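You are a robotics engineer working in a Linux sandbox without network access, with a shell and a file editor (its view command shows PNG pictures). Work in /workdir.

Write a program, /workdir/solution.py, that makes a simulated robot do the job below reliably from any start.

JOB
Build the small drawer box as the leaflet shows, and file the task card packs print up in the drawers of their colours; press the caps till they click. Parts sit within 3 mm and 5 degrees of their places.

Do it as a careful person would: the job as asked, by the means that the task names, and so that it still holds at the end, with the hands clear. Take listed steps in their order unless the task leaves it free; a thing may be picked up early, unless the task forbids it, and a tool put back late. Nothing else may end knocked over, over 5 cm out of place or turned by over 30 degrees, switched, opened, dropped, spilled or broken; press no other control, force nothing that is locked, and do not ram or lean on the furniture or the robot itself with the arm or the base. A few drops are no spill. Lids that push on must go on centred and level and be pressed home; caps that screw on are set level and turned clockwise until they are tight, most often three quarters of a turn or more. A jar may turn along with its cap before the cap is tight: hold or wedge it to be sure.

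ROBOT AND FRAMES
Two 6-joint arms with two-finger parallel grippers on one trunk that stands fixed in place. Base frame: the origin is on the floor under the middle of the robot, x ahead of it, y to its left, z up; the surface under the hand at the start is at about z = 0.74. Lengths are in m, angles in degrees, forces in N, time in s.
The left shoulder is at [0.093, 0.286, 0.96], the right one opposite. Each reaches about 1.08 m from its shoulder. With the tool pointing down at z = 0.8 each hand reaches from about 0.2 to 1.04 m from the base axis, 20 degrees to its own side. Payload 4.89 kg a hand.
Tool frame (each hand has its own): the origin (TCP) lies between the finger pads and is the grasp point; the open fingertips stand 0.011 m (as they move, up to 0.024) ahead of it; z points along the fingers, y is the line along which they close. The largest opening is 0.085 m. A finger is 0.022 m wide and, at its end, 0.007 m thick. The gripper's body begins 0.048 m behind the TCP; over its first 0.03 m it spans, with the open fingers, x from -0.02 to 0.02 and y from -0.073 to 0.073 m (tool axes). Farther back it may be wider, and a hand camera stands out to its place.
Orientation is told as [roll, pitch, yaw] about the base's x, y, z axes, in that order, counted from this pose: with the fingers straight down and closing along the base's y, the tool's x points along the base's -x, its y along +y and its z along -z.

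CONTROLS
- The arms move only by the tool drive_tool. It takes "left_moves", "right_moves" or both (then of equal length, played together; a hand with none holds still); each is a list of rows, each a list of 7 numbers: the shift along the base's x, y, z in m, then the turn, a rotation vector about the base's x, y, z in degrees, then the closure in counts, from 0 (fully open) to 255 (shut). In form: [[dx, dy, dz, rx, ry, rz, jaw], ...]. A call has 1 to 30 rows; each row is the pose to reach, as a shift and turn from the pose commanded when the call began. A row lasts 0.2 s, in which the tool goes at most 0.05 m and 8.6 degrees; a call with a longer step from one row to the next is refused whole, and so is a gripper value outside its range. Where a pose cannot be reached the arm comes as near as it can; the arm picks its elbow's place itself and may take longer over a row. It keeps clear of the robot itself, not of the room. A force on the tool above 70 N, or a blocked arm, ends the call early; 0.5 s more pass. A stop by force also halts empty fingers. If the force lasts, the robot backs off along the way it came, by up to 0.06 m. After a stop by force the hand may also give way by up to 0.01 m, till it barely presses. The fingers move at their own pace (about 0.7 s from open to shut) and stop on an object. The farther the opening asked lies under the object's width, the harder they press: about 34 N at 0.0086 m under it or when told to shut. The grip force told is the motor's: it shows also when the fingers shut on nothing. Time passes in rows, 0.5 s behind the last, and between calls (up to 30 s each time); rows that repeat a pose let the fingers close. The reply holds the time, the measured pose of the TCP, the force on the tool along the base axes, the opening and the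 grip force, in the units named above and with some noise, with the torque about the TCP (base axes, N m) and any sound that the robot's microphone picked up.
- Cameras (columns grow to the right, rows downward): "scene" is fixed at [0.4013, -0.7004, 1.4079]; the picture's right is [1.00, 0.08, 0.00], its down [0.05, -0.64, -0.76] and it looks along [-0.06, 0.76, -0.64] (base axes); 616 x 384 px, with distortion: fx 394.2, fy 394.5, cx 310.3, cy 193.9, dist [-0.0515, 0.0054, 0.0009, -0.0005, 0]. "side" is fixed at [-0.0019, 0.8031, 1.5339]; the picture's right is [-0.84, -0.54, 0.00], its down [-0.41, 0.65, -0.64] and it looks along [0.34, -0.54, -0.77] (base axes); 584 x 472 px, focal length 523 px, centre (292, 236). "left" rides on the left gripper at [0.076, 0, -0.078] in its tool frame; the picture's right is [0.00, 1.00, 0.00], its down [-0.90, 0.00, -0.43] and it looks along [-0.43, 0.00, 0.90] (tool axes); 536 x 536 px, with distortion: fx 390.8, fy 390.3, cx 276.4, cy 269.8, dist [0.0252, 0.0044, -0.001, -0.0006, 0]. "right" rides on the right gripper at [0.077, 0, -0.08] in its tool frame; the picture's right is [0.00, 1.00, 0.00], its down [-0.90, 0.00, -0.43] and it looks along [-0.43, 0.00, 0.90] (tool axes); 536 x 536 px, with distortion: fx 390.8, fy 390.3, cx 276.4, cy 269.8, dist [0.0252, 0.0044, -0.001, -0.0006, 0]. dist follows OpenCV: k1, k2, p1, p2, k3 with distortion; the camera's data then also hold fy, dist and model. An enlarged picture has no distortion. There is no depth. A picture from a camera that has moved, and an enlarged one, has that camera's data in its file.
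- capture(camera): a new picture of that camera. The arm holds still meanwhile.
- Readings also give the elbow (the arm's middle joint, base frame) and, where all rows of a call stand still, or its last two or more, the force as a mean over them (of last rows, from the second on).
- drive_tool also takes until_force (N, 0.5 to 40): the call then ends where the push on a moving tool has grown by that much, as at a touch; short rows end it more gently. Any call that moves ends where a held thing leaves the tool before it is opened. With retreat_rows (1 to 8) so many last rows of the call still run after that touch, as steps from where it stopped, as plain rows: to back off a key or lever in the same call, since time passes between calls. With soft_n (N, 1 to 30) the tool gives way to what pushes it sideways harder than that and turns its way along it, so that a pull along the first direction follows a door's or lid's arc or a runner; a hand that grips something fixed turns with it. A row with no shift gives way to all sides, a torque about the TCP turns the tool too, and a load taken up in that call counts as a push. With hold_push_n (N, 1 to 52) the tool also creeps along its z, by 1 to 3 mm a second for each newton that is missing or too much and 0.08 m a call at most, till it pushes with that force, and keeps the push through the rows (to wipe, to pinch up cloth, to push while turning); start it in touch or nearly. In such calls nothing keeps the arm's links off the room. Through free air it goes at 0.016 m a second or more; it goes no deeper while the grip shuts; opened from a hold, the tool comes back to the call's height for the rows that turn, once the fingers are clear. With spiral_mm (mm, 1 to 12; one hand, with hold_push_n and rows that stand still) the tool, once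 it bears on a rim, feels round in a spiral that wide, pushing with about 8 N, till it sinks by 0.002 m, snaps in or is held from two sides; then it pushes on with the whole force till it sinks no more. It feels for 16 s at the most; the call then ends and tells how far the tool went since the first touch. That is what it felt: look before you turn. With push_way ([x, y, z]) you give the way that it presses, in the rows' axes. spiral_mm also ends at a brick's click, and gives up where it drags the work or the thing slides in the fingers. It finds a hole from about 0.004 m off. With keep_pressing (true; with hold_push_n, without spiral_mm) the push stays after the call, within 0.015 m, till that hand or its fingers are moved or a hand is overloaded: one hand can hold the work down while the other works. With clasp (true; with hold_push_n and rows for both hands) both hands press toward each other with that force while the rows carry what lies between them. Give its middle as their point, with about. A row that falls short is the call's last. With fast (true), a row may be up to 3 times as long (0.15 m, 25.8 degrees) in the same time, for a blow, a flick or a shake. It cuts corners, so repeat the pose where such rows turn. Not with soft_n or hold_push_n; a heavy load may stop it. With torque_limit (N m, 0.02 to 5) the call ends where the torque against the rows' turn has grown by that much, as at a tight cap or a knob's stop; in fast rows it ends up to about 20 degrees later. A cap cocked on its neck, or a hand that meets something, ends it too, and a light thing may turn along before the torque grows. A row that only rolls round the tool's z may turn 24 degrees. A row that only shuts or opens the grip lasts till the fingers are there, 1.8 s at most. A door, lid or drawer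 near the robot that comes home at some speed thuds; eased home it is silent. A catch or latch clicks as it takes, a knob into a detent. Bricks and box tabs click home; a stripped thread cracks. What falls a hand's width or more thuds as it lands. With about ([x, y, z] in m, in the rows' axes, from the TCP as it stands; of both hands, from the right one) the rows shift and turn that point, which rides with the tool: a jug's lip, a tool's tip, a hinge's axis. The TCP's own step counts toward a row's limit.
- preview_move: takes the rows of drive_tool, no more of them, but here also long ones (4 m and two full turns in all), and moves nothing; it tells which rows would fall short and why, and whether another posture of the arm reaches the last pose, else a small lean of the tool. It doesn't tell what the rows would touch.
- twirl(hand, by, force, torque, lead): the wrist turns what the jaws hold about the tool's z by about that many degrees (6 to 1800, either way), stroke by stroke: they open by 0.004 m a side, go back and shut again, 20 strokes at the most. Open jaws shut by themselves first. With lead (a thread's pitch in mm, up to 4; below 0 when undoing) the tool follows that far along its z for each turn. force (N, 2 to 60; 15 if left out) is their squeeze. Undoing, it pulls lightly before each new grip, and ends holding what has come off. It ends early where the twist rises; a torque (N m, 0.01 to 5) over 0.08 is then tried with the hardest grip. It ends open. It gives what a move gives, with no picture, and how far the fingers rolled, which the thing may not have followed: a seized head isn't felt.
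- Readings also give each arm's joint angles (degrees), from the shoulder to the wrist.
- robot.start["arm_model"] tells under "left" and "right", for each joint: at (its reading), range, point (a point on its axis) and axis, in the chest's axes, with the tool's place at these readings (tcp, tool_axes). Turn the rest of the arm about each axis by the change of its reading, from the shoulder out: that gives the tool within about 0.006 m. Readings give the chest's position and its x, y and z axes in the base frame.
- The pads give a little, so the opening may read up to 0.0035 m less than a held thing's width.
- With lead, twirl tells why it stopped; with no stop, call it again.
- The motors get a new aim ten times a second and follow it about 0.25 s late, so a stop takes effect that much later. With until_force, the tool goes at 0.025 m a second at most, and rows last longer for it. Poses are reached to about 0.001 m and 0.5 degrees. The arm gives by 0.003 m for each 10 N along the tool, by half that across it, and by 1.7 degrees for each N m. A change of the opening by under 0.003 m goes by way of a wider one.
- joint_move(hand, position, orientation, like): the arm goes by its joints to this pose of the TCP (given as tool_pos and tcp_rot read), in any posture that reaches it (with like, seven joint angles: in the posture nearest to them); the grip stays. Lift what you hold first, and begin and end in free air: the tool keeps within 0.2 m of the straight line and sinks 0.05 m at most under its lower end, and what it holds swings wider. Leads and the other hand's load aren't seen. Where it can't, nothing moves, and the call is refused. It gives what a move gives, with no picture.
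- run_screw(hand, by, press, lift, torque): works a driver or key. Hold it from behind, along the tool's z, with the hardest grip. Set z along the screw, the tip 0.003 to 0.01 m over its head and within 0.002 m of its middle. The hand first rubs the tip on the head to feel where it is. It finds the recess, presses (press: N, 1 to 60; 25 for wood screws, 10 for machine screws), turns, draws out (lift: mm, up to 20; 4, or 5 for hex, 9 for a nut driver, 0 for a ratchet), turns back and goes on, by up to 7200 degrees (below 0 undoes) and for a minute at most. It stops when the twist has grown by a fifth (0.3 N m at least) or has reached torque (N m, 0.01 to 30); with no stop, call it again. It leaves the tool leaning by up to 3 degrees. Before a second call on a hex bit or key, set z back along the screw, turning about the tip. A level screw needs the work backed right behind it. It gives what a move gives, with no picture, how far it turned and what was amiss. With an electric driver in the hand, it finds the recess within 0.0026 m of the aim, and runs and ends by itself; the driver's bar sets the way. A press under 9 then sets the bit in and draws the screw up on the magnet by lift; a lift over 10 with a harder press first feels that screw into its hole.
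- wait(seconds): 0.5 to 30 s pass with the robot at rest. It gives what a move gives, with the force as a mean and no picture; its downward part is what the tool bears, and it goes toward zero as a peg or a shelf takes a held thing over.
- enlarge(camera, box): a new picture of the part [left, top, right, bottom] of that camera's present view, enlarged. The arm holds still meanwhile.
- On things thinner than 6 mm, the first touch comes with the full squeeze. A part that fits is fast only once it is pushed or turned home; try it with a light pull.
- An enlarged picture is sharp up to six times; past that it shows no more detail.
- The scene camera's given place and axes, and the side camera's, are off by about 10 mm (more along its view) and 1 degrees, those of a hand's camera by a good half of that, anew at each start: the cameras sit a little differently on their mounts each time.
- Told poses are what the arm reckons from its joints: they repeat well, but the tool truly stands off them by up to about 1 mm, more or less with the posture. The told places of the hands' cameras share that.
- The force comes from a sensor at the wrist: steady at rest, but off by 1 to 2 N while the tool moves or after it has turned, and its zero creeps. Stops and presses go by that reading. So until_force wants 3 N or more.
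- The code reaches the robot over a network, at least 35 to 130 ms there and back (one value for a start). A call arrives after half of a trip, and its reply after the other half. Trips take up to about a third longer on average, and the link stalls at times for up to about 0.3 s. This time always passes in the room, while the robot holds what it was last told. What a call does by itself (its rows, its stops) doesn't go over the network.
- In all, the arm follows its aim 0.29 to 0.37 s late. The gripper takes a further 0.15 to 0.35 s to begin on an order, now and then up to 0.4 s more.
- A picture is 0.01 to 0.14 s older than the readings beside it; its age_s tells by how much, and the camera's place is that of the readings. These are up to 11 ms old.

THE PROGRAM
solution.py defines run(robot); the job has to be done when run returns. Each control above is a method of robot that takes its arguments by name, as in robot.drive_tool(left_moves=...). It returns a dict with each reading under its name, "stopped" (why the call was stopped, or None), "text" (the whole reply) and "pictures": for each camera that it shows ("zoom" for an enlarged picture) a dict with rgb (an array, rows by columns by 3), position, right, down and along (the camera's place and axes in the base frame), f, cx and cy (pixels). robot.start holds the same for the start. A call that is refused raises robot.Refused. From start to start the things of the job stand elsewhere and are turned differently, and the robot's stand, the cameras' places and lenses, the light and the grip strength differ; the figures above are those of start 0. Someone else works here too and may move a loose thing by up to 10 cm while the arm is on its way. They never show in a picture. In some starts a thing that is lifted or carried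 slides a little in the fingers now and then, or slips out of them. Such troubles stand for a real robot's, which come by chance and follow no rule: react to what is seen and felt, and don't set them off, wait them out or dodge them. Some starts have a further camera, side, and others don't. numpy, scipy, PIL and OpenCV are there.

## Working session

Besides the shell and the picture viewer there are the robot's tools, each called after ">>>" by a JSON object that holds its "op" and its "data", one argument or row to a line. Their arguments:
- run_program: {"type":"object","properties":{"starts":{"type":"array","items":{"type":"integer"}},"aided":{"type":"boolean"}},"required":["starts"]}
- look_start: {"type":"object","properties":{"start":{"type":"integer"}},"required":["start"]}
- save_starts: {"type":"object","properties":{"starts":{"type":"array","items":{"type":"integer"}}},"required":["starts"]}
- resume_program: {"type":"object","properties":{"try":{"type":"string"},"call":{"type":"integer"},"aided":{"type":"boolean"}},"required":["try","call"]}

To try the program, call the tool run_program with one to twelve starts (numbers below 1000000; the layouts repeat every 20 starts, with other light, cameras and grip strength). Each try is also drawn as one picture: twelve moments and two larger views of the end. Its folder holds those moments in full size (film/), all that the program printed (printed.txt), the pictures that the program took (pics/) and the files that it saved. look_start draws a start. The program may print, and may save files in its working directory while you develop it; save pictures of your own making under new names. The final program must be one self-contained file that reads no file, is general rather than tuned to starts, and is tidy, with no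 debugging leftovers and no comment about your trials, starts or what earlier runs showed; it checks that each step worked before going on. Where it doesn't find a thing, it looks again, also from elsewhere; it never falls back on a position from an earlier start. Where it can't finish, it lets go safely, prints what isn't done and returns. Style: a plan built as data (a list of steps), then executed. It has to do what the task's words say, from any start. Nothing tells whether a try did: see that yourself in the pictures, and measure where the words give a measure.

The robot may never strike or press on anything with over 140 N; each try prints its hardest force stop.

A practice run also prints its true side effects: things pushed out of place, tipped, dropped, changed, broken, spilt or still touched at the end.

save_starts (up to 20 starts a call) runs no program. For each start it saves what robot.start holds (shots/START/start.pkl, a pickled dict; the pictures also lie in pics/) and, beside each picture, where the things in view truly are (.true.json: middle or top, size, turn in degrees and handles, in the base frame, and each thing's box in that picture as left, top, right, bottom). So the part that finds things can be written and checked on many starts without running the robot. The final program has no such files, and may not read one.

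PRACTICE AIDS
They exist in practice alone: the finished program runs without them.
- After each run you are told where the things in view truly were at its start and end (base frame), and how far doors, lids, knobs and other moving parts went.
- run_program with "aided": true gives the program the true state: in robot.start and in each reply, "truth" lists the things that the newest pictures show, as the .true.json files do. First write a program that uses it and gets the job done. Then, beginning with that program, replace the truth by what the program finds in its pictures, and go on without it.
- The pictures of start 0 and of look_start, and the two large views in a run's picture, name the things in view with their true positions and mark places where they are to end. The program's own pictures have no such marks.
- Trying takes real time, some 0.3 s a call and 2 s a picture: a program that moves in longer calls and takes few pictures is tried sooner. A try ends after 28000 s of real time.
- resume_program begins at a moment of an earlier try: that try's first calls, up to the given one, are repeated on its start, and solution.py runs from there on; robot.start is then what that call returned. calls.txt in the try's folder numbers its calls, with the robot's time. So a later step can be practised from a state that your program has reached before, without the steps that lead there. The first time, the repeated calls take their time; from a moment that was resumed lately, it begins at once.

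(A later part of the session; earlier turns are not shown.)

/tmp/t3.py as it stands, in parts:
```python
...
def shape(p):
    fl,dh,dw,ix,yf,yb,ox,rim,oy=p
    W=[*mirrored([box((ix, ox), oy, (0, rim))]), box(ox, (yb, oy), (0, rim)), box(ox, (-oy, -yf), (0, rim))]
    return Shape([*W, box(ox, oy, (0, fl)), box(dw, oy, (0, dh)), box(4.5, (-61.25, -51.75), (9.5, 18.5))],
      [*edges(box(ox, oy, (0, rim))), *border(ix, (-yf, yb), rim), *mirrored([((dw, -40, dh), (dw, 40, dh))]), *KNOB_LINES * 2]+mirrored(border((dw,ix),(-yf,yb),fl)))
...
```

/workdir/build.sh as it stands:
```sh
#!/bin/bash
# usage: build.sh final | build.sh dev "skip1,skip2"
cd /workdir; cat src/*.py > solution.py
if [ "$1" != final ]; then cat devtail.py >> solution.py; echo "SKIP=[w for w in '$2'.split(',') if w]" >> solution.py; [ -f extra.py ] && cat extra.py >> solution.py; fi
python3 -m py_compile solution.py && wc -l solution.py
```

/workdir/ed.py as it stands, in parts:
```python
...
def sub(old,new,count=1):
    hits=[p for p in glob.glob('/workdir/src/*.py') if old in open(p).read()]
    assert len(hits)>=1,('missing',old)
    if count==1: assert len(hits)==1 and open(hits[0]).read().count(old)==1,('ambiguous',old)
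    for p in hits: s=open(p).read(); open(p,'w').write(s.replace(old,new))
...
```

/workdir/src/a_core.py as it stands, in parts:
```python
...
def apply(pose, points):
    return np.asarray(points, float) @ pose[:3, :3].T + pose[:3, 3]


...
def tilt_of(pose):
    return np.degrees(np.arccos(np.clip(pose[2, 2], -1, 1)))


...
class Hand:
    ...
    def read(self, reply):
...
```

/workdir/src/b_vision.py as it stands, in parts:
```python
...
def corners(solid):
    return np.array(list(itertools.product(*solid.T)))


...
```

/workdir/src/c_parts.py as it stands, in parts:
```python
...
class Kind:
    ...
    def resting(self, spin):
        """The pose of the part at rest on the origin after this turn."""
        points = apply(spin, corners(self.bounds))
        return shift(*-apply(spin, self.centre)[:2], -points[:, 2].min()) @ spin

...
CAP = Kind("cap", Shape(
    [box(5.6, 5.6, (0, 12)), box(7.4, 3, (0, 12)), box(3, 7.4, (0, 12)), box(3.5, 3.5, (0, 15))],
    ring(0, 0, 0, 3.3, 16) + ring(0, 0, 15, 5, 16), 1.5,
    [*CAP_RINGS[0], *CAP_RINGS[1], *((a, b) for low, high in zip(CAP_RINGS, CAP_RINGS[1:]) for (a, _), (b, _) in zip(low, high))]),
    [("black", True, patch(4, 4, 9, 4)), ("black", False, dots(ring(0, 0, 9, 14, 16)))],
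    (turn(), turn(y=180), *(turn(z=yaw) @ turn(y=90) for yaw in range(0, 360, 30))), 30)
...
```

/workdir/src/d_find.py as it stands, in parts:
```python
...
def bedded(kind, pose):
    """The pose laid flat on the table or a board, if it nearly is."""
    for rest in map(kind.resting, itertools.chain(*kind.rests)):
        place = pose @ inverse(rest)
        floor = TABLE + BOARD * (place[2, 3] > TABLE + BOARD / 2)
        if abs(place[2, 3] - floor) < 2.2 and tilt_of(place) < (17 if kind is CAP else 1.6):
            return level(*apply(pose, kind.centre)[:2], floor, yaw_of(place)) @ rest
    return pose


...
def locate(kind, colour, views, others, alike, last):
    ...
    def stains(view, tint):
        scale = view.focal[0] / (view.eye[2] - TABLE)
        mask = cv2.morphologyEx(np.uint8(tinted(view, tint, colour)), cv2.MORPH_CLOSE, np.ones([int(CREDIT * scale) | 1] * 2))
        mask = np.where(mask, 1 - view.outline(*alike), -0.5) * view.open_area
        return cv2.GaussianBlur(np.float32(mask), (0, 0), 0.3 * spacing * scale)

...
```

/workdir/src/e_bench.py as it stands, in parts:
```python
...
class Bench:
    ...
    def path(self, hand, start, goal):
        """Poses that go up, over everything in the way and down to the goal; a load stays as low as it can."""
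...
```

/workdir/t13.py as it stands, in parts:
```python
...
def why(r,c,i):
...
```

```bash
cd /workdir && sed -n 1,300p src/f_job.py
```

```text
# ---------------------------------------------------------------- places

LANE = Kind("lane", Shape([box(88, 76, (0, 30)), box(66, (-184, 0), (0, 30))], []), [])
BACK_SLOT = shift(0, 47.5, FLOOR)
SIDE_SLOTS = (shift(58.75, 0, FLOOR), level(-58.75, 0, FLOOR, 180))
SHELVES = [shift(z=FLOOR + PITCH * k) for k in range(len(COLOURS))]
AJAR = (-58, -58, -58, -5)
POCKETS = [shift(25.5 * side, 0, 4.5) for side in SIDES]
DROP = 6.0
PLATE_SEAT = shift(z=POST_TOP)
CAP_SEATS = [shift(x, y, POST_TOP + 5.5) for x, y in PINS]


def holding(hand, pose):
    """The tool's pose that gives the held thing this pose."""
    return pose @ inverse(hand.load.offset)


def upright(pose, height=0.0):
    """The pose stood straight, about the point at this height on its axis."""
    return level(*apply(pose, [0, 0, height]), yaw_of(pose)) @ shift(z=-height)


def on_runners(offset):
    """A drawer's pose in the frame, set to the height at which it lies on the front ends of the nearest runners."""
    return raised(offset, -wrap(apply(offset, [0, -43 - offset[1, 3], 0])[2] - FLOOR, PITCH))


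def turns(thing, pose):
    """All the poses in which the thing is the same as in this one."""
    return [pose @ turn(z=yaw) for yaw in range(0, 360, thing.kind.period)]


def table_area(bench):
    """The part of the table that is sure to be there: all between the things, and back to the leaflet's stand."""
    points = [point[:2] for thing in bench.parts + bench.boards for point in thing.hull()]
    points += [(bench.leaflet.pose[0, 3] + 170, point[1]) for board in bench.boards for point in board.hull()]
    return cv2.convexHull(np.float32(points))


def on_table(bench, points):
    return all(cv2.pointPolygonTest(bench.area, point[:2].tolist(), False) >= 0 for point in points)


def in_lane(bench, site):
    lane = Thing(LANE, offset=site)
    return [thing for thing in bench.parts if thing is not bench.frame and not thing.carrier
            and lane.distances(apply(thing.pose, skin(thing.kind.bounds, 15))).min() < 0]


def choose_site(bench):
    """Where the frame can stand on the bare table with its front to the robot and room for a drawer before it."""
    floor, tall = patch(70, 60, 3, 20), skin(FRAME.bounds, 30)
    x, y = bench.frame.pose[:2, 3]
    options = []
    for dx, dy in itertools.product(range(-140, 141, 20), range(-130, 131, 10)):
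        site = level(x + dx, y + dy, TABLE, -90)
        flat = min([50, *(board.distances(apply(site, floor)).min() for board in bench.boards)])
        room = min(thing.distances(apply(site, tall)).min() for thing in (bench.leaflet, bench.back, *bench.sides))
        if flat > 10 and room > 25 and site[0, 3] > 390 and on_table(bench, apply(site, corners(BASE))):
            reach = min(340, *(np.linalg.norm(apply(site, [0, -170, 0])[:2] - hand.base) for hand in bench.hands))
            ease = min(flat, 30) / 15 + min(room, 70) / 25 + site[0, 3] / 200 + reach / 30
            options.append((len(in_lane(bench, site)) - ease, site))
    if not options:
        raise Setback("there is no room to build the box")
    return min(options, key=lambda option: option[0])[1]


def free_places(bench, thing):
    """Roomy, flat and near places where the thing could be laid, each turned every way."""
    lane, reach = Thing(LANE, offset=bench.site), np.linalg.norm(thing.kind.bounds[1, :2])
    low, high = bench.area[:, 0].min(axis=0), bench.area[:, 0].max(axis=0)
    spots = patch((max(low[0], 240), high[0]), (low[1], high[1]), TABLE + 10, 12)
    rooms = np.min([other.distances(spots) - 30 * (other.hull()[:, 2].max() > TABLE + 60)
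                    for other in (lane, *bench.around(thing, *bench.boards))], axis=0) - reach
    options = []
    for spot, room in zip(spots[rooms > 2], rooms[rooms > 2]):
        if on_table(bench, dots(ring(*spot, reach), 50)):
            rim = dots(ring(*spot[:2], TABLE + 3, max(reach, 40)), 20)
            on_board = np.any([board.distances(rim) < 0 for board in bench.boards] or [[False]], axis=0)
            cramped = min(np.linalg.norm(spot[:2] - hand.base) for hand in bench.hands) < 295
            cost = np.linalg.norm(spot - thing.pose[:3, 3]) / 15 - min(room, 25) + 25 * (on_board.any() != on_board.all()) + 25 * cramped
            options.append((cost, level(*spot[:2], TABLE + BOARD * on_board.any(), yaw_of(thing.pose))))
    places = []
    for _, place in sorted(options, key=lambda option: option[0]):
        if len(places) < 3 and all(distance(place, other) > 20 for other in places):
            places.append(place)
    return [place @ turn(z=yaw) for place in places for yaw in range(0, 360, 45)]


def free_racks(bench):
    """Places for the back panel, which can't stand by itself: the slots that the side panels have left."""
    return [level(*rack.pose[:2, 3], TABLE + BOARD, yaw_of(rack.pose) + yaw) for rack in bench.racks[1:] for yaw in ACROSS
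            if not any(map(rack.holds, bench.sides))]


# ---------------------------------------------------------------- carrying

def lift(bench, hand):
    """Lifts the held thing; a drawer that reaches into the frame is drawn out of it first."""
    inside = apply(inverse(bench.frame.pose), hand.load.hull())
    if hand.load.kind is DRAWER and bench.frame.holds(hand.load):
        hand.move(shift(*bench.frame.pose[:2, 1] * (-66 - inside[:, 1].max()), 0.5) @ hand.pose, step=5)
        hand.source = hand.pose
    hand.move(raised(hand.pose, 30), step=12, rest=0)


def lay_down(bench, hand, goal):
    """Sets the held thing down and looks whether it stands there."""
    thing = hand.load
    bench.travel(hand, holding(hand, raised(goal, 40)))
    bench.check_load(hand, hand.look(thing.hull(10)))
    hand.move(holding(hand, raised(goal, 30)), rest=1)
    hand.move(holding(hand, raised(goal, -1.5)), step=2.5, until_force=5)
    if hand.stopped and hand.body(hand.pose, hand.gap)[:, 2].min() < thing.hull()[:, 2].min() + 1:
        hand.move(raised(hand.pose, 1.5), rest=0)
    bench.release(hand)
    thing.put(min(thing.kind.turned(goal, thing.kind.rests[0]), key=tilt_of))
    hand.rise(HOVER)
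    if not bench.confirm(thing, [hand.look(thing.hull(12))], close_look):
        bench.lose(thing, "does not lie where it was put")


def lay_aside(bench, thing, handy=lambda place: True):
    """Lays the thing at a free place: upright and handy if that can be done, else in the next best way."""
    kind, places = thing.kind, free_racks(bench) if thing.kind is BACK else free_places(bench, thing)
    rests = [[place @ kind.resting(spin) for place in places for spin in spins] for spins in kind.rests]
    for goals, usual in ((filter(handy, rests[0]), True), *((goals, False) for goals in rests)):
        taken = bench.take(thing, [raised(goal, DROP) for goal in goals], kind.grips if usual else kind.all_grips)
        if taken:
            lift(bench, taken[0])
            return lay_down(bench, taken[0], raised(taken[1], -DROP))
    bench.lose(thing, "is out of reach")


def fetch(bench, thing, goals, holds=None):
    """Lifts the thing so that it can go to one of the goals, by way of free places if need be."""
    holds = holds or thing.kind.grips
    for _ in range(4):
        taken = bench.take(thing, goals, holds)
        if taken:
            lift(bench, taken[0])
            return taken
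        lay_aside(bench, thing, lambda place: any(bench.ways(thing, place, goals, holds)))
    bench.lose(thing, "is out of reach")


def clear_lane(bench, site, wanted):
    for thing in in_lane(bench, site):
        if thing is not wanted:
            lay_aside(bench, thing)


def measure_frame(bench, views):
    frame = bench.frame
    if not bench.confirm(frame, views, sweep):
        bench.lose(frame, "is not where it was")
    frame.put(bedded(FRAME, upright(frame.pose, 70)))


def measure_drawer(bench, drawer, hand):
    """Measures the frame, the drawer in it and the packs in the drawer."""
    views = bench.look_at(drawer, margin=45, hand=hand)
    measure_frame(bench, views)
    for thing, method in ((drawer, settle), *((pack, settle_flat) for pack in bench.riders(drawer))):
        if not bench.confirm(thing, views, method):
            bench.lose(thing, "is not to be seen in its place")


def prepare(bench, thing, goals, holds=None):
    """Measures the frame with the hand that is going to bring this thing to it."""
    choice = bench.choose(thing, goals, holds or thing.kind.grips)
    measure_frame(bench, bench.look_at(bench.frame, hand=choice and choice[0]))


def aim(bench, view):
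    """Measures the frame in a picture from the hand that holds a part over it."""
    frame = bench.frame
    found = fit(FRAME.shape, frame.pose, [view], (1.5, 1.5, 0.5, 0.2, 0.2, 0.7), bench.screens(frame), axes=PLATE_SEAT)
    if found.support < 0.6:
        bench.lose(frame, "is not where it was")
    frame.put(upright(found.pose, POST_TOP))


def feel_in(hand, mouth, depth, offsets):
    """Lowers the held part from over the mouth into it, trying these offsets till it goes in.

    It always comes down in stages, because the joints have some play and settle only while they turn one way.
    """
    for offset in offsets:
        place = mouth @ shift(*offset)
        hand.move(holding(hand, raised(place, 14)), step=5, rest=0, until_force=10)
        for height in (7, 2):
            hand.move(holding(hand, raised(place, height)), step=5, rest=0, until_force=8)
        hand.move(holding(hand, raised(place, -depth)), step=1.2, rest=1, until_force=5)
        if not hand.stopped:
            return shift(*offset)
    raise Setback(f"the {hand.load.name} does not go in")


def leave_seated(bench, hand, carrier, seat, wider=14.0):
    """Lets go of the held thing in its seat and measures how it sits."""
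    thing = hand.load
    bench.release(hand, carrier, wider)
    thing.offset = seat
    hand.rise(HOVER)
    check_seated(bench, thing, seat, [hand.look(thing.hull(12))])


def check_seated(bench, thing, seat, views):
    """Measures the thing in these views and, unless they show it in its seat, along with its carrier in new ones."""
    method = settle_flat if thing.kind in (SIDE, BACK, PLATE) else settle
    if bench.confirm(thing, views, method) and lies_at(thing, thing.carrier.pose @ seat):
        return
    views = bench.look_at(thing, 3, 30)
    bench.confirm(thing.carrier, views)
    thing.offset = max(seat, thing.offset,
                       key=lambda guess: settle(thing.kind, thing.carrier.pose @ guess, views, bench.screens(thing)).evidence)
    if not bench.confirm(thing, views):
        bench.lose(thing, "is not to be seen in its place")
    if not lies_at(thing, thing.carrier.pose @ seat):
        raise Setback(f"the {thing.name} does not sit in its place")


# ---------------------------------------------------------------- the steps

def put_back(bench):
    """Sets down what a hand still holds where it came from."""
    for hand in bench.hands:
        if hand.load:
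            thing = hand.load
            if hand.gap > 1:
                bench.travel(hand, raised(hand.source, 50))
                hand.move(raised(hand.pose, TABLE - 1 - thing.hull()[:, 2].min()), step=4, until_force=8)
            bench.release(hand)
            thing.lost = True
            hand.rise(HOVER)


def hands_empty(bench):
    return not any(hand.load for hand in bench.hands)


def survey(bench):
    views, spots = [], []
    for hand in bench.hands:
        own = bench.overview(hand)
        hand.mount = CAMERA_MOUNT
        spots.append(calibrate(hand, own))
        hand.white = table_colour(own)
        views += own
    bench.leaflet = find_leaflet(np.vstack(spots), views)
    for name, things in itertools.groupby([thing for thing in bench.parts if thing.lost], lambda thing: thing.name):
        if name == SIDE.name:
            views += bench.look_at(bench.back, 2, 70)
        if not bench.spot(list(things), views):
            raise Setback(f"a {name} is not to be seen")
    slots = [bench.back.pose @ turn(z=90), *(side.pose @ shift(SIDE.centre[0]) for side in bench.sides)]
    bench.racks = [Thing(RACK, offset=slot, lost=False) for slot in slots]
    bench.boards = find_boards(views, bench.frame.pose[:2, 3])
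    bench.area = table_area(bench)
    bench.site = choose_site(bench)


def surveyed(bench):
    return bench.site is not None


def find_strays(bench):
    for thing in bench.parts:
        if thing.lost:
            bench.find_again(thing)
            if thing.bound and thing.bound[0].holds(thing):
                thing.put(thing.pose, thing.bound[0])


def all_found(bench):
    return not any(thing.lost for thing in bench.parts)


def stand_frame(bench):
    clear_lane(bench, bench.site, bench.frame)
    lay_down(bench, *fetch(bench, bench.frame, [bench.site]))


def frame_stands(bench):
    return surveyed(bench) and lies_at(bench.frame, bench.site, *((120, 25) if bench.riders(bench.frame) else (8, 4)))


def fit_panel(bench, panel, slot):
    if panel.kind is BACK:
        prepare(bench, panel, turns(panel, bench.frame.pose @ slot))
    hand, goal = fetch(bench, panel, turns(panel, bench.frame.pose @ slot))
    slot = inverse(bench.frame.pose) @ goal
    panel.bound = bench.frame, slot
    # Outside the frame the panel's near end stands out against the light table.
    bench.travel(hand, holding(hand, bench.frame.pose @ shift(*24 * unit(slot[:2, 3]), PIN_TOP + 4) @ slot))
    ends, whole = panel.hull(7), hand.look()
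```

```bash
cd /workdir && sed -n 301,600p src/f_job.py; cat devtail.py harness.py
```

```text
    bench.check_load(hand, whole, hand.look(ends[apply(inverse(hand.pose), ends)[:, 0] > 0]))
    aim(bench, whole)
    goal = bench.frame.pose @ slot
    hand.move(holding(hand, raised(goal, PIN_TOP - 4)))
    offsets = [(0, 0), (0.6, 0), (-0.6, 0), (0, 0.9), (0, -0.9), (1.2, 0), (-1.2, 0), (0.6, 0.9), (-0.6, -0.9), (-0.6, 0.9), (0.6, -0.9)]
    goal = goal @ feel_in(hand, raised(goal, POST_TOP - FLOOR), 7, offsets if panel.kind is SIDE else [o[::-1] for o in offsets])
    hand.move(holding(hand, raised(goal, 4)), step=5, rest=0, until_force=15)
    hand.move(holding(hand, raised(goal, -5)), step=1.5, until_force=6)
    if panel.pose[2, 3] > goal[2, 3] + 12:
        raise Setback(f"the {panel.name} sticks in its grooves")
    leave_seated(bench, hand, bench.frame, slot)


def in_frame(bench, thing, seat):
    return thing.carrier is bench.frame and not thing.lost and lies_at(thing, bench.frame.pose @ seat)


def threading(shelf, side):
    """Poses in the frame that lead a drawer in with one back corner first.

    The corner goes to its post and down onto its runner, which line the drawer up before the rest follows.
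    """
    high, dip = (3, 10) if shelf[2, 3] > FLOOR else (-0.3, -1)
    stages = [(-3, -52, 8, 5, dip), (-3, -52, high, 5, dip), (-3, -40, high, 5, dip), (2, -40, high, 5, dip),
              (2, -40, high, 0, dip), (1, -40, -0.5, 0, dip), (0.5, -38, -0.3, 0, 0)]
    return [shelf @ shift((52.5 + x) * side, y, z) @ turn(z=yaw * side) @ turn(x=pitch) @ shift(-52.5 * side, -43.75)
            for x, y, z, yaw, pitch in stages]


def start_drawer(bench, drawer, shelf, ajar):
    """Brings the empty drawer so far onto its runners that it stays there."""
    frame, seat = bench.frame, shelf @ shift(y=ajar)
    drawer.bound = frame, seat
    if drawer.carrier:
        lay_aside(bench, drawer)
    clear_lane(bench, frame.pose, drawer)
    prepare(bench, drawer, [frame.pose @ seat], FRONT_GRIPS)
    hand, _ = fetch(bench, drawer, [frame.pose @ seat], FRONT_GRIPS)
    outside, gripped = frame.pose @ shelf @ shift(0, -122, 12), drawer.offset
    bench.travel(hand, holding(hand, outside))
    bench.check_load(hand, hand.look())
    if lies_at(drawer, hand.pose @ gripped, 1.5, 1.0):
        drawer.offset = gripped
    bench.tried[drawer] += 1
    way = [holding(hand, frame.pose @ pose) for pose in (*threading(shelf, SIDES[bench.tried[drawer] % 2]), raised(seat, 0.3))]
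    hand.move(way[0], step=10, rest=0)
    hand.drive(through(way, 4, 3), until_force=14)
    if hand.stopped or not bench.stays(frame, hand.look(), 7):
        hand.move(shift(*(outside[:2, 3] - drawer.pose[:2, 3])) @ hand.pose, step=5)
        bench.lose(frame, f"has caught the {drawer.name} at its opening")
    bench.release(hand, frame)
    hand.rise(HOVER)
    drawer.offset = seat @ turn(x=2)
    measure_drawer(bench, drawer, hand)


def on_shelf(bench, drawer, shelf, ajar):
    return drawer.carrier is bench.frame and not drawer.lost and any(
        lies_at(drawer, bench.frame.pose @ shelf @ shift(y=y), 8, 9) for y in range(ajar, 1, 2))


def measure_pack(bench, hand, pack):
    """Measures how the pack lies in its drawer, from where the hand is or else from other places."""
    def shown(views, method):
        return bench.confirm(pack.carrier, views) and bench.confirm(pack, views, method)

    if not shown([hand.look(pack.carrier.hull(5))], settle_flat) and not shown(bench.look_at(pack, 3, 30), close_look):
        bench.lose(pack, "is not to be seen in its drawer")


def file_pack(bench, pack, drawer):
    """The fingers don't fit into the drawer, so the pack's far end is set down first and the held end let go."""
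    def tilted(height):
        return drawer.pose @ pocket @ shift(0, 34.7 + height / 6, height) @ turn(x=-17) @ shift(y=-35)

    others = [other.pose for other in bench.riders(drawer) if other is not pack]
    pocket = max(POCKETS, key=lambda place: min((distance(drawer.pose @ place, other) for other in others), default=0))
    pack.bound, drawer.offset = (drawer, pocket), on_runners(drawer.offset)
    hand, goal = fetch(bench, pack, [tilted(7)], FOOT_GRIPS)
    bench.travel(hand, holding(hand, shift(*drawer.pose[:3, :3] @ [0, -38, 31]) @ goal))
    view = hand.look()
    bench.check_load(hand, view)
    if not bench.confirm(drawer, [view], settle_flat):
        bench.lose(drawer, "is not where it was")
    tools = [holding(hand, tilted(height)) for height in np.arange(0.5, 16, 0.5)]
    tool = next((tool for tool in tools if bench.gaps(hand.body(tool, hand.gap + 9), hand).min() > 1.3), None)
    if tool is None:
        raise Setback(f"the {pack.name} has slid too far in the fingers")
    past_runner = shift(*drawer.pose[:3, :3] @ -pocket[:3, 3] / 15) @ tool
    hand.move(raised(past_runner, 34), step=15, rest=0)
    hand.move(raised(past_runner, 27), rest=0, until_force=6)
    hand.drive([*through([hand.pose, raised(tool, 18), tool], 4, 3), tool], until_force=4)
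    if hand.stopped and distance(hand.pose, tool) > 4:
        bench.lose(drawer, "is in the way of the pack")
    bench.release(hand, drawer, 9)
    pack.offset = pocket
    hand.rise(HOVER)
    measure_pack(bench, hand, pack)


def filed(bench, pack, drawer):
    return pack.carrier is drawer and not pack.lost and any(lies_at(pack, drawer.pose @ pocket, 8, 9) for pocket in POCKETS)


def pocket_of(pack):
    """Where the pack should lie in its drawer; it will creep forward a little as the drawer is shut."""
    places = [pack.carrier.pose @ pocket @ shift(y=-pack.carrier.offset[1, 3] / 55) for pocket in POCKETS]
    return min(places, key=lambda place: distance(place, pack.pose))


def centre_pack(bench, pack, drawer):
    """Slides the pack to the middle of its pocket with two fingertips on its top."""
    choice = bench.choose(pack, [pocket_of(pack)], TOUCHES)
    if not choice:
        raise Setback(f"the {pack.name} is out of reach")
    hand, touch, _ = choice
    hand.set_gap(FULL_GAP)
    bench.travel(hand, raised(pack.pose @ touch.pose, HOVER))
    measure_pack(bench, hand, pack)
    if not centred(bench, pack, drawer):
        hand.grip(touch.opening)
        hand.move(pack.pose @ touch.pose, step=15, rest=0)
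        hand.move(raised(hand.pose, -15), step=0.6, until_force=3)
        pressed = raised(hand.pose, -1.5)
        hand.drive(through([hand.pose, pressed, pocket_of(pack) @ inverse(pack.pose) @ pressed], 1, 1))
        pack.put(pocket_of(pack), drawer)
        hand.rise(HOVER)
        measure_pack(bench, hand, pack)


def centred(bench, pack, drawer):
    return filed(bench, pack, drawer) and lies_at(pack, pocket_of(pack), *((1.8, 3) if drawer.offset[1, 3] < -2.5 else (3, 5)))


def shut_drawer(bench, drawer, shelf):
    """Pushes the drawer home with a fingertip on each side of its knob.

    The fingers rise on the way, or the sagging drawer would jam; they go briskly, or the packs would creep.
    """
    def pushing(y):
        z = np.interp(y, [-66, -41, 0], [-14, 4, 6]) if shelf[2, 3] > FLOOR else 0
        return bench.frame.pose @ shelf @ shift(0, y, z) @ push

    def depth():
        return drawer.offset[1, 3]

    for push, hand in itertools.product(PUSHES, sorted(bench.hands, key=lambda hand: distance(hand.pose, drawer.pose))):
        if hand.reaches(pushing(-75)) and hand.reaches(pushing(0)) and bench.manages(hand, pushing(depth() - 16), pushing(0)):
            break
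    else:
        raise Setback(f"the {drawer.name} is out of reach")
    measure_drawer(bench, drawer, hand)
    bench.travel(hand, raised(pushing(depth() - 16), 50))
    hand.grip(36)
    hand.move(pushing(depth() - 12), step=15, rest=0, until_force=10)
    reach = 0.0
    for _ in range(4):
        hand.drive(map(pushing, np.arange(depth() - 8, -41, 4)), until_force=6)
        if not hand.stopped:
            hand.drive(map(pushing, np.arange(-7, max(depth(), -40), -10)[::-1]))
            hand.move(pushing(reach), step=3, until_force=6)
        felt = reach - distance(hand.pose, pushing(reach))
        drawer.offset = shelf @ shift(y=felt)
        hand.move(pushing(felt - 12), rest=0)
        if not bench.confirm(drawer, [hand.look()]) or depth() > -1.3:
            break
        reach = reach if felt < reach - 2 else min(reach - depth(), 4)
    hand.move(pushing(felt - 30), step=15, rest=0)
    hand.rise(HOVER)
    measure_drawer(bench, drawer, hand)


def is_shut(bench, drawer, shelf):
    return in_frame(bench, drawer, shelf) and drawer.offset[1, 3] > -1.8


def fit_plate(bench, plate, seat):
    prepare(bench, plate, turns(plate, bench.frame.pose @ seat))
    hand, goal = fetch(bench, plate, turns(plate, bench.frame.pose @ seat))
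    seat = inverse(bench.frame.pose) @ goal
    plate.bound = bench.frame, seat
    bench.travel(hand, holding(hand, raised(goal, 32)))
    bench.check_load(hand, hand.look())
    goal = goal @ feel_in(hand, raised(goal, PIN_TOP - POST_TOP), 7, [(0, 0), (1.5, 0), (-1.5, 0), (0, 1.5), (0, -1.5)])
    hand.move(holding(hand, raised(goal, -3)), step=2, until_force=8)
    leave_seated(bench, hand, bench.frame, seat)


def press_cap(bench, cap, seat):
    hand, goal = fetch(bench, cap, turns(cap, raised(bench.frame.pose @ seat, 10)))
    seat = inverse(bench.frame.pose) @ raised(goal, -10)
    # Held a little away from the camera, the cap leaves its pin in view.
    bench.travel(hand, holding(hand, raised(goal, 18)) @ shift(x=-14))
    bench.check_load(hand, hand.look(cap.hull(10)))
    aim(bench, hand.look())
    goal, clicks = bench.frame.pose @ seat, hand.clicks
    goal = goal @ feel_in(hand, raised(goal, PIN_TOP - seat[2, 3]), 5, [(0, 0), (1.4, 0), (-1.4, 0), (0, 1.4), (0, -1.4)])
    for push in (14, 8, 8):
        hand.move(holding(hand, raised(goal, -12)), step=1, until_force=push)
        if hand.clicks > clicks:
            leave_seated(bench, hand, bench.frame, seat)
            return
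    raise Setback("the cap does not click")


def clear_hands(bench):
    bench.make_way(None)


def hands_clear(bench):
    return all(distance(hand.pose, hand.rest) < 30 for hand in bench.hands)


# ---------------------------------------------------------------- the plan

TRIES, ROUNDS = 8, 180


@dataclass(eq=False)
class Step:
    """What to do and how to tell that it is done; after as many failures as its patience, the next steps go ahead."""
    text: str
    action: object
    done: object
    arguments: tuple = ()
    patience: float = np.inf


def make_plan(bench):
    plan = [Step("free the hands", put_back, hands_empty),
            Step("find the parts", survey, surveyed),
            Step("find what has moved", find_strays, all_found),
            Step("stand the frame with its front to the robot", stand_frame, frame_stands)]
    # A panel that has fallen may come within reach once the others are in.
    panels = list(zip(("back", "right side", "left side"), (bench.back, *bench.sides), (BACK_SLOT, *SIDE_SLOTS)))
    plan += [Step(f"slide in the {name} panel", fit_panel, in_frame, (panel, slot), patience)
             for patience in (3, np.inf) for name, panel, slot in panels]
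    for colour, shelf, ajar in zip(COLOURS, SHELVES, AJAR):
        drawer, packs = bench.drawers[colour], list(enumerate(bench.packs[colour], 1))
        plan.append(Step(f"start the {colour} drawer on its runners", start_drawer, on_shelf, (drawer, shelf, ajar)))
        plan += [Step(f"file {colour} pack {k}", file_pack, filed, (pack, drawer)) for k, pack in packs]
        plan += [Step(f"centre {colour} pack {k}", centre_pack, centred, (pack, drawer), patience=5) for k, pack in packs]
        plan.append(Step(f"shut the {colour} drawer", shut_drawer, is_shut, (drawer, shelf)))
    plan.append(Step("set the top plate on the pins", fit_plate, in_frame, (bench.plate, PLATE_SEAT)))
    plan += [Step(f"press on cap {k}", press_cap, in_frame, pair) for k, pair in enumerate(zip(bench.caps, CAP_SEATS), 1)]
    return plan + [Step("take the hands away", clear_hands, hands_clear)]


def run(robot):
    """Always does the first step of the plan that is not done, so a mishap leads back to the step that mends it."""
    def open_steps():
        return [step for step in plan if not step.done(bench, *step.arguments)]

    def attempt(step):
        try:
            step.action(bench, *step.arguments)
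        except (Setback, robot.Refused) as setback:
            print(f"While trying to {step.text}: {setback}.")
        return step.done(bench, *step.arguments)

    bench = Bench(robot)
    plan, failures = make_plan(bench), Counter()
    for _ in range(ROUNDS):
        step = next((step for step in open_steps() if failures[step] < step.patience), None)
        if not step or failures[step] == TRIES:
            break
        failures[step] = 0 if attempt(step) else failures[step] + 1
    for step in (plan[0], plan[-1]):
        if step in open_steps():
            attempt(step)
    undone = "; ".join(dict.fromkeys(step.text for step in open_steps()))
    print(f"Not done: {undone}." if undone else "The box is built and the packs are filed.")


# ======== development only
import pickle, time, traceback, os, sys
np.set_printoptions(precision=1,suppress=True,linewidth=170)
def vec(T): return np.r_[T[:3,3],rotation_of(T)]
LOG=open('log.txt','w',buffering=1)
def log(*a): print(*a,file=LOG)
os.makedirs('v',exist_ok=True)
_T=Counter(); _N=Counter(); RESUME=None; LAX=False
_n=[0]; _truth=[None]; _calls=[0]
_vi=View.__init__
def _init(self,hand,picture):
    _vi(self,hand,picture); self.n=-1; self.truth=_truth[0]
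    if 'position' in picture:
        self.n=_n[0]; _n[0]+=1
        pic={k:v for k,v in picture.items() if k!='rgb'}; pic['png']=cv2.imencode('.jpg',np.asarray(picture['rgb']),[1,98,cv2.IMWRITE_JPEG_SAMPLING_FACTOR,cv2.IMWRITE_JPEG_SAMPLING_FACTOR_444])[1]
        pickle.dump(dict(hand=hand.name,pose=hand.pose,gap=hand.gap,picture=pic,truth=_truth[0]),open(f'v/{self.n}.pkl','wb'))
View.__init__=_init
_fit=fit; _k=[0]
KINDS={'frame':FRAME,'side':SIDE,'back':BACK,'drawer':DRAWER,'pack':PACK,'plate':PLATE,'cap':CAP}
def _name(shape): return next((n for n,k in KINDS.items() if k.shape is shape),None)
def fit(shape,guess,views,spread,others=(),**kw):
    r=_fit(shape,guess,views,spread,others,**kw); nm=_name(shape)
    if views and views[0].n>=0 and not (sys._getframe(1).f_code.co_name=='measure' and sys._getframe(2).f_locals.get('found') and r.support<.85):
        _k[0]+=1; r.k=_k[0]
        if _quiet[0]<2 or sys._getframe(2).f_locals.get('best') is None or sys._getframe(2).f_locals['best'].pose is guess: pickle.dump(dict(name=nm or vars(shape),guess=guess,views=[v.n for v in views],spread=spread,kw=kw,others=[(s.solids,p) for s,p in others],pose=r.pose),open(f'v/f{_k[0]}.pkl','wb'))
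        pickle.dump({h.name:(h.mount,h.white) for h in _B[0].hands},open('v/hands.pkl','wb'))
        f=sys._getframe(1)
        while f.f_code.co_name in ('<genexpr>','settle','identify','confirm','<listcomp>'): f=f.f_back
        if not _quiet[0]: log(f'  fit{_k[0]} {f.f_code.co_name} {nm} v{[v.n for v in views]} s={r.support:.2f} n={sum(len(m[1]) for m in r.matches)} d={vec(inverse(guess)@r.pose)} at {r.pose[:3,3]}')
    return r
_quiet=[0]; _id=identify
def identify(kind,guess,views,others):
    k=_k[0]; _quiet[0]=1
    try: r=_id(kind,guess,views,others)
    finally: _quiet[0]=0
    f=sys._getframe(1)
    while f.f_code.co_name in ('<genexpr>','confirm','<listcomp>'): f=f.f_back
    log(f'  fit{getattr(r,"k",0)} {f.f_code.co_name} id {kind.name} s={r.support:.2f} n={sum(len(m[1]) for m in r.matches)} d={vec(inverse(guess)@r.pose)} at {r.pose[:3,3]} tilt {tilt_of(r.pose):.0f}'); return r
_sw=sweep
def sweep(kind,guess,*a):
    k=_k[0]; _quiet[0]=2
    try: r=_sw(kind,guess,*a)
    finally: _quiet[0]=0
    log(f'  fit{getattr(r,"k",0)} sweep {kind.name} x{_k[0]-k} s={r.support:.2f} n={sum(len(m[1]) for m in r.matches)} d={vec(inverse(guess)@r.pose)} at {r.pose[:3,3]}'); return r
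_ag=agreement
def agreement(*a):
    r=_ag(*a); log(f'    agree {r:.2f}'); return r
class Spy:
    def __init__(s,r):
        s.r=r; s.start=r.start; s.Refused=r.Refused
        if RESUME: s.start=dict(r.start,pictures={n:s.capture(camera=n)['pictures'][n] for n in ('left','right')})
    def __getattr__(s,n):
        def call(**kw):
            _calls[0]+=1
            t=time.time(); r=getattr(s.r,n)(**kw); _T[n]+=time.time()-t; _N[n]+=1; _truth[0]=r.get('truth',_truth[0])
            if n=='drive_tool':
                h='left' if 'left_moves' in kw else 'right'; o={k:v for k,v in kw.items() if 'moves' not in k}
                f=sys._getframe(1)
                while f.f_code.co_name in ('drive','move','grip','_dr'): f=f.f_back
                extra={k:v for k,v in r.items() if 'sound' in k or 'hear' in k}
                log(f"    #{_calls[0]} {f.f_code.co_name} {h[0]} {np.array(r[h+'_tool_pos'])*1000} F{np.array(r[h+'_wrist_force'])} g{r[h+'_finger_gap']*1000:.1f}",o or '',(r['stopped'] or '')[:90],extra or '',[l for l in r['text'].split('\n') if any(w in l for w in ('click','thud','sound'))] or '')
            if n=='preview_move' and 'fall short' in r['text']: log('    PREVIEW',list(kw),len(list(kw.values())[0]),r['text'][:400].replace('\n',' | '))
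            return r
        return call
def _save(b,text):
    if b.site is not None and not any(h.load for h in b.hands) and not os.path.exists(f'v/{text}.state'): pickle.dump(dict(parts=[(t.offset,b.parts.index(t.carrier) if t.carrier in b.parts else None,t.lost) for t in b.parts],hands=[(h.mount,h.white,h.jaw) for h in b.hands],leaflet=b.leaflet.pose,boards=[(t.name,t.kind.bounds,t.pose) for t in b.boards],racks=[(t.name,t.kind.bounds,t.pose) for t in b.racks],bound=[t.bound and (b.parts.index(t.bound[0]),t.bound[1]) for t in b.parts],site=b.site,area=b.area),open(f'v/{text}.state','wb'))
def _load(b,run,text):
    d=pickle.load(open(f'/workdir/runs/{run}/v/{text}.state','rb'))
    for t,(o,c,l) in zip(b.parts,d['parts']): t.offset,t.carrier,t.lost=o,None if c is None else b.parts[c],l
    for h,x in zip(b.hands,d['hands']): h.mount,h.white,h.jaw=x
    b.leaflet=Thing(LEAFLET,offset=d['leaflet'],lost=False); b.boards=[fixture(*x) for x in d['boards']]; b.site,b.area=d['site'],d['area']; b.racks=[fixture(*x) for x in d['racks']]
    for t,x in zip(b.parts,d['bound']): t.bound=x and (b.parts[x[0]],x[1])
_B=[None]; _mp=make_plan; _run=run
def make_plan(bench):
    _B[0]=bench; plan=_mp(bench); t0=time.time()
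    def wrapped(step):
        def action(*a):
            log(f'STEP {step.text} t={time.time()-t0:.0f} cpu={time.process_time():.0f} call={_calls[0]}')
            _save(bench,_calls[0])
            try:
                step.action(*a)
                if a[1:] and a[1].carrier: log('  SEAT',step.text,vec(a[1].offset))
            except Exception as e:
                log('  FAIL',step.text,':',repr(e),[f'{f.name}:{f.lineno}' for f in traceback.extract_tb(e.__traceback__)[1:]])
                if not (LAX and 'sit in its place' in str(e)): raise
        return Step(step.text,action,step.done,step.arguments,step.patience)
    if RESUME:
        _load(bench,*RESUME)
    return [wrapped(s) for s in plan if not any(w in s.text for w in SKIP)]
def run(robot):
    t0=time.time()
    try: _run(Spy(robot))
    except Exception as e: print(repr(e)); log(traceback.format_exc())
    log(f'END t={time.time()-t0:.0f} cpu={time.process_time():.0f} pics={_n[0]}',{k:(_N[k],round(v)) for k,v in _T.items()})
_trace=Bench.trace
def _tr(self,thing,views):
    log(f'  TRACE {self.parts.index(thing)} v{[v.n for v in views]} {thing.name}'); r=_trace(self,thing,views)
    key={'top plate':'plate'}.get(thing.kind.name,thing.kind.name); c=apply(thing.pose,thing.kind.middle)
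    X=sorted((x for v in views for x in v.truth or [] if key in x['name'] and (thing.colour or '') in x['name'] and (key!='drawer' or 'frame' not in x['name'])),key=lambda x:np.linalg.norm(np.array(x['centre'])*1000-c))
    log(f'  TRACED {thing.name} {r} at {c} tilt {tilt_of(thing.pose):.0f} truth',[(x['centre'],x['tilt']) for x in X[:1]]); return r
Bench.trace=_tr
_take=Bench.take
def _tk(self,thing,goals,holds):
    r=_take(self,thing,goals,holds)
    if r and (holds is thing.kind.all_grips or tilt_of(thing.pose)>10): log(f'  RESCUE {thing.name} tilt {tilt_of(thing.pose):.0f} -> {tilt_of(r[1]):.0f} tool {tilt_of(r[0].pose@DOWN):.0f} -> {tilt_of(holding(*r)@DOWN):.0f} gap {r[0].gap:.0f}')
    return r
Bench.take=_tk
_rng=None; _drops=Counter(); _arm=[None]
_lift=lift
def lift(bench,hand):
    _lift(bench,hand); t=hand.load
    if _drops[t]<DROPS.get(t.kind.name,0) and tilt_of(t.pose)<10: _drops[t]+=1; _arm[0]=t
_drive=Hand.drive
def _dr(self,poses,**o):
    poses=list(poses)
    if self.load is not None and self.load is _arm[0]:
        _arm[0]=None; k=min(int(_rng.integers(*KROWS.get(self.load.kind.name,(3,12)))),len(poses))
        P=[]
        for p in poses[:k]: P+=between(P[-1] if P else self.pose,p,49.5,8.5)
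        rows=self.rows(P); R=list(rows.values())[0]; self.set_gap(min(self.gap+14,85))
        for r in R[-2:]: r[6]=self.jaw
        log(f'  DROP {self.load.name} row {k}/{len(poses)}')
        self.read(self.robot.drive_tool(**rows)); self.jaw=255; self.read(self.robot.drive_tool(**self.rows([self.pose])))
        raise Setback('dropped by the harness')
    _drive(self,poses,**o)
Hand.drive=_dr
TRIES=6; _gone=set(); _fa=Bench.find_again; _miss=Counter()
def _find(self,thing):
    _miss[thing]+=1
    if _miss[thing]>2: thing.lost=False; _gone.add(thing); log('  FAIL GIVEUP',thing.name); return
    _fa(self,thing); _miss[thing]=0
Bench.find_again=_find
_mp2=make_plan
def make_plan(bench):
    return [Step(s.text,s.action,(lambda s:lambda b,*a: bool(a) and a[0] in _gone or s.done(b,*a))(s),s.arguments,min(s.patience,4) if s.arguments else np.inf) for s in _mp2(bench)]
_run2=run
def run(robot):
    global _rng,SKIP,DROPS
    _rng=np.random.default_rng(int(abs(sum(robot.start['left_tool_pos']))*1e4)+SEED); log('CWD',os.getcwd())
    SKIP,DROPS=SCEN[int(os.getcwd().split('start')[-1])%len(SCEN)]; _run2(robot)
```

```bash
cd /workdir && cat ed.py && cat t13.py && cat > /tmp/e.py <<'E'
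import sys; sys.path.insert(0,'/workdir')
from ed import *
sub('d_find.py','int(CREDIT * scale)','int(8 * scale)')
sub('d_find.py','''        if abs(place[2, 3] - floor) < 2.2 and tilt_of(place) < (17 if kind is CAP else 1.6):''','''        if abs(place[2, 3] - floor) < (3 if kind is CAP else 2.2) and tilt_of(place) < (22 if kind is CAP else 1.6):''')
E
python3 /tmp/e.py; grep -n "8 \* scale" src/d_find.py; grep -n "22 if kind" src/d_find.py
```

```text
import glob
def sub(old,new,count=1):
    hits=[p for p in glob.glob('/workdir/src/*.py') if old in open(p).read()]
    assert len(hits)>=1,('missing',old)
    if count==1: assert len(hits)==1 and open(hits[0]).read().count(old)==1,('ambiguous',old)
    for p in hits: s=open(p).read(); open(p,'w').write(s.replace(old,new))
def redef(name,new):
    "replace a top-level function or a method by name"
    import re
    for p in glob.glob('/workdir/src/*.py'):
        L=open(p).read().split('\n')
        for i,l in enumerate(L):
            m=re.match(r'( *)def '+name+r'\(',l)
            if m:
                ind=len(m.group(1)); j=i+1
                while j<len(L) and (not L[j].strip() or len(L[j])-len(L[j].lstrip())>ind): j+=1
                if new.strip():
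                    while not L[j-1].strip(): j-=1
                open(p,'w').write('\n'.join(L[:i]+(new.strip('\n').split('\n') if new.strip() else [])+L[j:])); return
    raise KeyError(name)
# which rescue ways exist: t13.py RUN call partIndex
exec(open('/workdir/t11.py').read().split("if __name__=='__main__':\n    pics")[0])
def why(r,c,i):
    b=state(rundir(r),c); t=b.parts[i]; k=t.kind; t.bed(); t0=time.time(); P=free_places(b,t)
    print(r,t.name,np.round(vec(t.pose)),'places',[np.round(p[:2,3]).tolist() for p in P[::8]],'grips',len(k.all_grips))
    C=Counter()
    for g,h in itertools.product(k.all_grips,b.hands):
        tool=t.pose@g.pose
        if tilt_of(tool@DOWN)>=68: continue
        if not(h.reaches(tool) and h.reaches(raised(tool,HOVER))): C['reach']+=1; continue
        pts=np.vstack([h.body(tool,x) for x in (g.opening,g.width)])
        if pts[:,2].min()<TABLE-.5: C['table']+=1; continue
        hit=[o.name for o in b.around(t) if o.distances(pts).min()<.5]
        C[hit[0] if hit else f'OK{g.width:.0f}/{tilt_of(tool@DOWN):.0f}']+=1
    print('  ',dict(C))
    for spins in k.rests: print('  ways',len(list(itertools.islice(b.ways(t,t.pose,[raised(p@k.resting(s),DROP) for p in P for s in spins],k.all_grips),20))),end='')
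    print(f'  {time.time()-t0:.0f}s'); return b,t
if __name__=='__main__':
    for a in (('037_start8',155,2),('037_start16',162,3),('037_start1',384,20),('037_start13',363,19),('037_start13',411,19)): why(*a)Traceback (most recent call last):
  File "/tmp/e.py", line 3, in <module>
    sub('d_find.py','int(CREDIT * scale)','int(8 * scale)')
    ~~~^^^^^^^^^^^^^^^^^^^^^^^^^^^^^^^^^^^^^^^^^^^^^^^^^^^^
  File "/workdir/ed.py", line 4, in sub
    assert len(hits)>=1,('missing',old)
           ^^^^^^^^^^^^
AssertionError: ('missing', 'd_find.py')
```

```bash
cd /workdir && cat > /tmp/e.py <<'E'
import sys; sys.path.insert(0,'/workdir')
from ed import *
sub('int(CREDIT * scale)','int(8 * scale)')
sub('''        if abs(place[2, 3] - floor) < 2.2 and tilt_of(place) < (17 if kind is CAP else 1.6):''','''        if abs(place[2, 3] - floor) < (3 if kind is CAP else 2.2) and tilt_of(place) < (22 if kind is CAP else 1.6):''')
E
python3 /tmp/e.py; head -2 extra.py > /tmp/h; cat /tmp/h harness.py > extra.py; ./build.sh dev ""; cat > /tmp/q.py <<'E'
exec(open('/workdir/t13.py').read().split("if __name__=='__main__':\n    for a")[0])
why('037_start13',363,19); why('037_start13',411,20); why('037_start1',384,20)
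E
time python3 /tmp/q.py
```

```text
2176 solution.py
037_start13 cap [714. 557. 745.  79.  37. -43.] places [[710.0, 553.0], [734.0, 553.0], [687.0, 553.0]] grips 252
   {'table': 50, 'reach': 64, 'OK16/10': 2}
  ways 0  ways 6  ways 0  2s
037_start13 cap [372. 240. 747.  67.  71. -67.] places [[264.0, 196.0], [264.0, 172.0], [264.0, 149.0]] grips 252
   {'table': 58, 'frame': 8, 'reach': 50, 'OK16/0': 4, 'board': 6, 'blue drawer': 2}
  ways 0  ways 12  ways 0  2s
037_start1 cap [507. 110. 761.   0. 180.   0.] places [[490.0, 267.0], [586.0, 255.0], [467.0, 279.0]] grips 252
   {'table': 21, 'frame': 23, 'green drawer': 7, 'reach': 21, 'leaflet': 10, 'top plate': 69, 'OK16/45': 9, 'OK16/30': 18, 'OK16/0': 10, 'cap': 4}
  ways 0  ways 20  ways 20  8s
real	0m12.676s
user	0m12.725s
sys	0m0.068s
```

```bash
cd /workdir && cat > /tmp/e.py <<'E'
import sys; sys.path.insert(0,'/workdir')
from ed import *
sub("        points = apply(spin, corners(self.bounds))\n","        points = apply(spin, np.vstack([corners(solid) for solid in self.shape.solids]))\n")
E
python3 /tmp/e.py; ./build.sh dev ""; time python3 /tmp/q.py; cat smoke.py mock.py | head -80
```

```text
2176 solution.py
037_start13 cap [714. 557. 748.  82.  46. -48.] places [[710.0, 553.0], [734.0, 553.0], [687.0, 553.0]] grips 252
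   {'table': 46, 'reach': 70, 'leaflet': 2, 'OK16/30': 4, 'OK16/0': 4, 'OK16/45': 2}
  ways 3  ways 20  ways 9  2s
037_start13 cap [372. 240. 747.  67.  71. -67.] places [[264.0, 196.0], [264.0, 172.0], [264.0, 149.0]] grips 252
   {'table': 58, 'frame': 8, 'reach': 50, 'OK16/0': 4, 'board': 6, 'blue drawer': 2}
  ways 0  ways 12  ways 0  3s
037_start1 cap [507. 110. 761.   0. 180.   0.] places [[490.0, 267.0], [586.0, 255.0], [467.0, 279.0]] grips 252
   {'table': 21, 'frame': 23, 'green drawer': 7, 'reach': 21, 'leaflet': 10, 'top plate': 69, 'OK16/45': 9, 'OK16/30': 18, 'OK16/0': 10, 'cap': 4}
  ways 0  ways 20  ways 20  8s
exec(open('/workdir/t11.py').read().split("if __name__=='__main__':\n    pics")[0])
R=rundir('035_start11'); V=[getview(R,n) for n in range(15)]
b=Bench(types.SimpleNamespace(start=pickle.load(open('shots/0/start.pkl','rb'))))
for v in V: v.hand=b.hands[v.hand.name=='right']
b.overview=lambda h:[v for v in V[:13] if v.hand is h]; b.look_at=lambda *a,**k:V[13:]
survey(b); print('survey ok',b.site[:2,3]); one(R,180,None,(40,41,42,43),None)
exec(open('off.py').read())
import traceback
class R:
    class Refused(Exception): pass
    def __init__(s): s.start=pickle.load(open('shots/0/start.pkl','rb')); s.st=dict(s.start); s.rows=0
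    def preview_move(s,**k): return {'text':''}
    def drive_tool(s,**k):
        n='left' if 'left_moves' in k else 'right'; rows=np.array(k[n+'_moves']); r=rows[-1]; s.rows+=len(rows)
        assert np.linalg.norm(np.diff(np.vstack([[0,0,0],rows[:,:3]]),axis=0),axis=1).max()<=0.05
        Rs=Rotation.from_rotvec(np.vstack([[0,0,0],rows[:,3:6]]),degrees=True); assert np.degrees((Rs[1:]*Rs[:-1].inv()).magnitude()).max()<=8.6
        s.st[n+'_tool_pos']=np.array(s.st[n+'_tool_pos'])+r[:3]
        s.st[n+'_tcp_rot']=(Rs[-1]*Rotation.from_euler('xyz',s.st[n+'_tcp_rot'],degrees=True)).as_euler('xyz',degrees=True)
        g=np.interp(r[6],[0,60,130,200,255],[85.3,65.2,42.3,18.4,0])
        if r[6]==255:
            g=s.st[n+'_finger_gap']*1000; f=sys._getframe(1)
            while f and not isinstance(f.f_locals.get('grip'),Grip): f=f.f_back
            if f: g=f.f_locals['grip'].width-1
        s.st[n+'_finger_gap']=g/1000; s.st['heard']='snap' if k.get('until_force')==14 else None; return s.st
def state(s):
    r=R(); b=Bench(r); d=pickle.load(open(f'st/{s}.pkl','rb'))
    for t,p in zip(b.parts,d['parts']): t.put(p)
    fx=[fixture(*f) for f in d['fix']]; b.leaflet,b.boards=fx[0],fx[1:]
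    b.area=table_area(b); return r,b
Hand.look=lambda s,p=None: types.SimpleNamespace(hand=s)
_la=lay_aside
def lay_aside(b,t,*a): ASIDE.append(t.name); _la(b,t,*a)
Bench.confirm=lambda b,t,*a,**k: setattr(t,"lost",False) or True
Bench.check_load=lambda *a,**k: True
fit=lambda shape,guess,*a,**k: Fit(guess,1.0)
def plan_view(b,S=.4):
    im=np.full((int(760*S),int(1320*S),3),200,'u1'); P=lambda p: np.int32(np.c_[700-p[:,1],920-p[:,0]]*S)
    col={'green':(0,160,0),'yellow':(0,210,240),'pink':(160,100,240),'blue':(230,140,40),None:(70,20,20)}
    for t in b.boards: cv2.fillConvexPoly(im,cv2.convexHull(P(t.hull())),(140,180,210))
    L=apply(b.leaflet.pose,patch(b.leaflet.kind.bounds[:,0],b.leaflet.kind.bounds[:,1],0,5)); cv2.fillConvexPoly(im,cv2.convexHull(P(L[L[:,2]>740])),(255,255,255))
    cv2.polylines(im,[P(b.area[:,0])],True,(90,90,90))
    for t in b.parts: cv2.fillConvexPoly(im,cv2.convexHull(P(t.hull())),col[t.colour])
    if b.site is not None: cv2.polylines(im,[cv2.convexHull(P(apply(b.site,corners(LANE.bounds))))],True,(0,0,255))
    return im
if __name__=='__main__':
    ims=[]
    for s in map(int,sys.argv[1:]):
        r,b=state(s); t0=time.time(); out=''; ASIDE=[]
        try: b.site=choose_site(b); out=[t.name for t in in_lane(b,b.site)]
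        except Setback as e: print(e)
        ims.append(plan_view(b))
        for st in make_plan(b)[3:]:
            try: st.action(b,*st.arguments)
            except Exception as e: print(s,"FAIL",st.text,repr(e),[vec(a.pose) for a in st.arguments if isinstance(a,Thing)],vec(b.frame.pose)); break
        print(s,len(out),ASIDE,b.site[:2,3],'rows',r.rows,'cpu',round(time.time()-t0))
    sheet(ims,3)
real	0m13.889s
user	0m13.415s
sys	0m0.123s
```

```bash
cd /workdir && cp extra.py extra_harness.py && : > extra.py && ./build.sh dev "" && python3 smoke.py; python3 mock.py 5
```

```text
2141 solution.py
survey ok [454.03  24.94]
035_start11 180 side panel True 4s err [   1. -180.   -0.] tilt 18 0.47/1787 c15 e12 | 0.87/1785 c1 e1
5 1 ['pink pack'] [517.58  95.66] rows 3805 cpu 23
```

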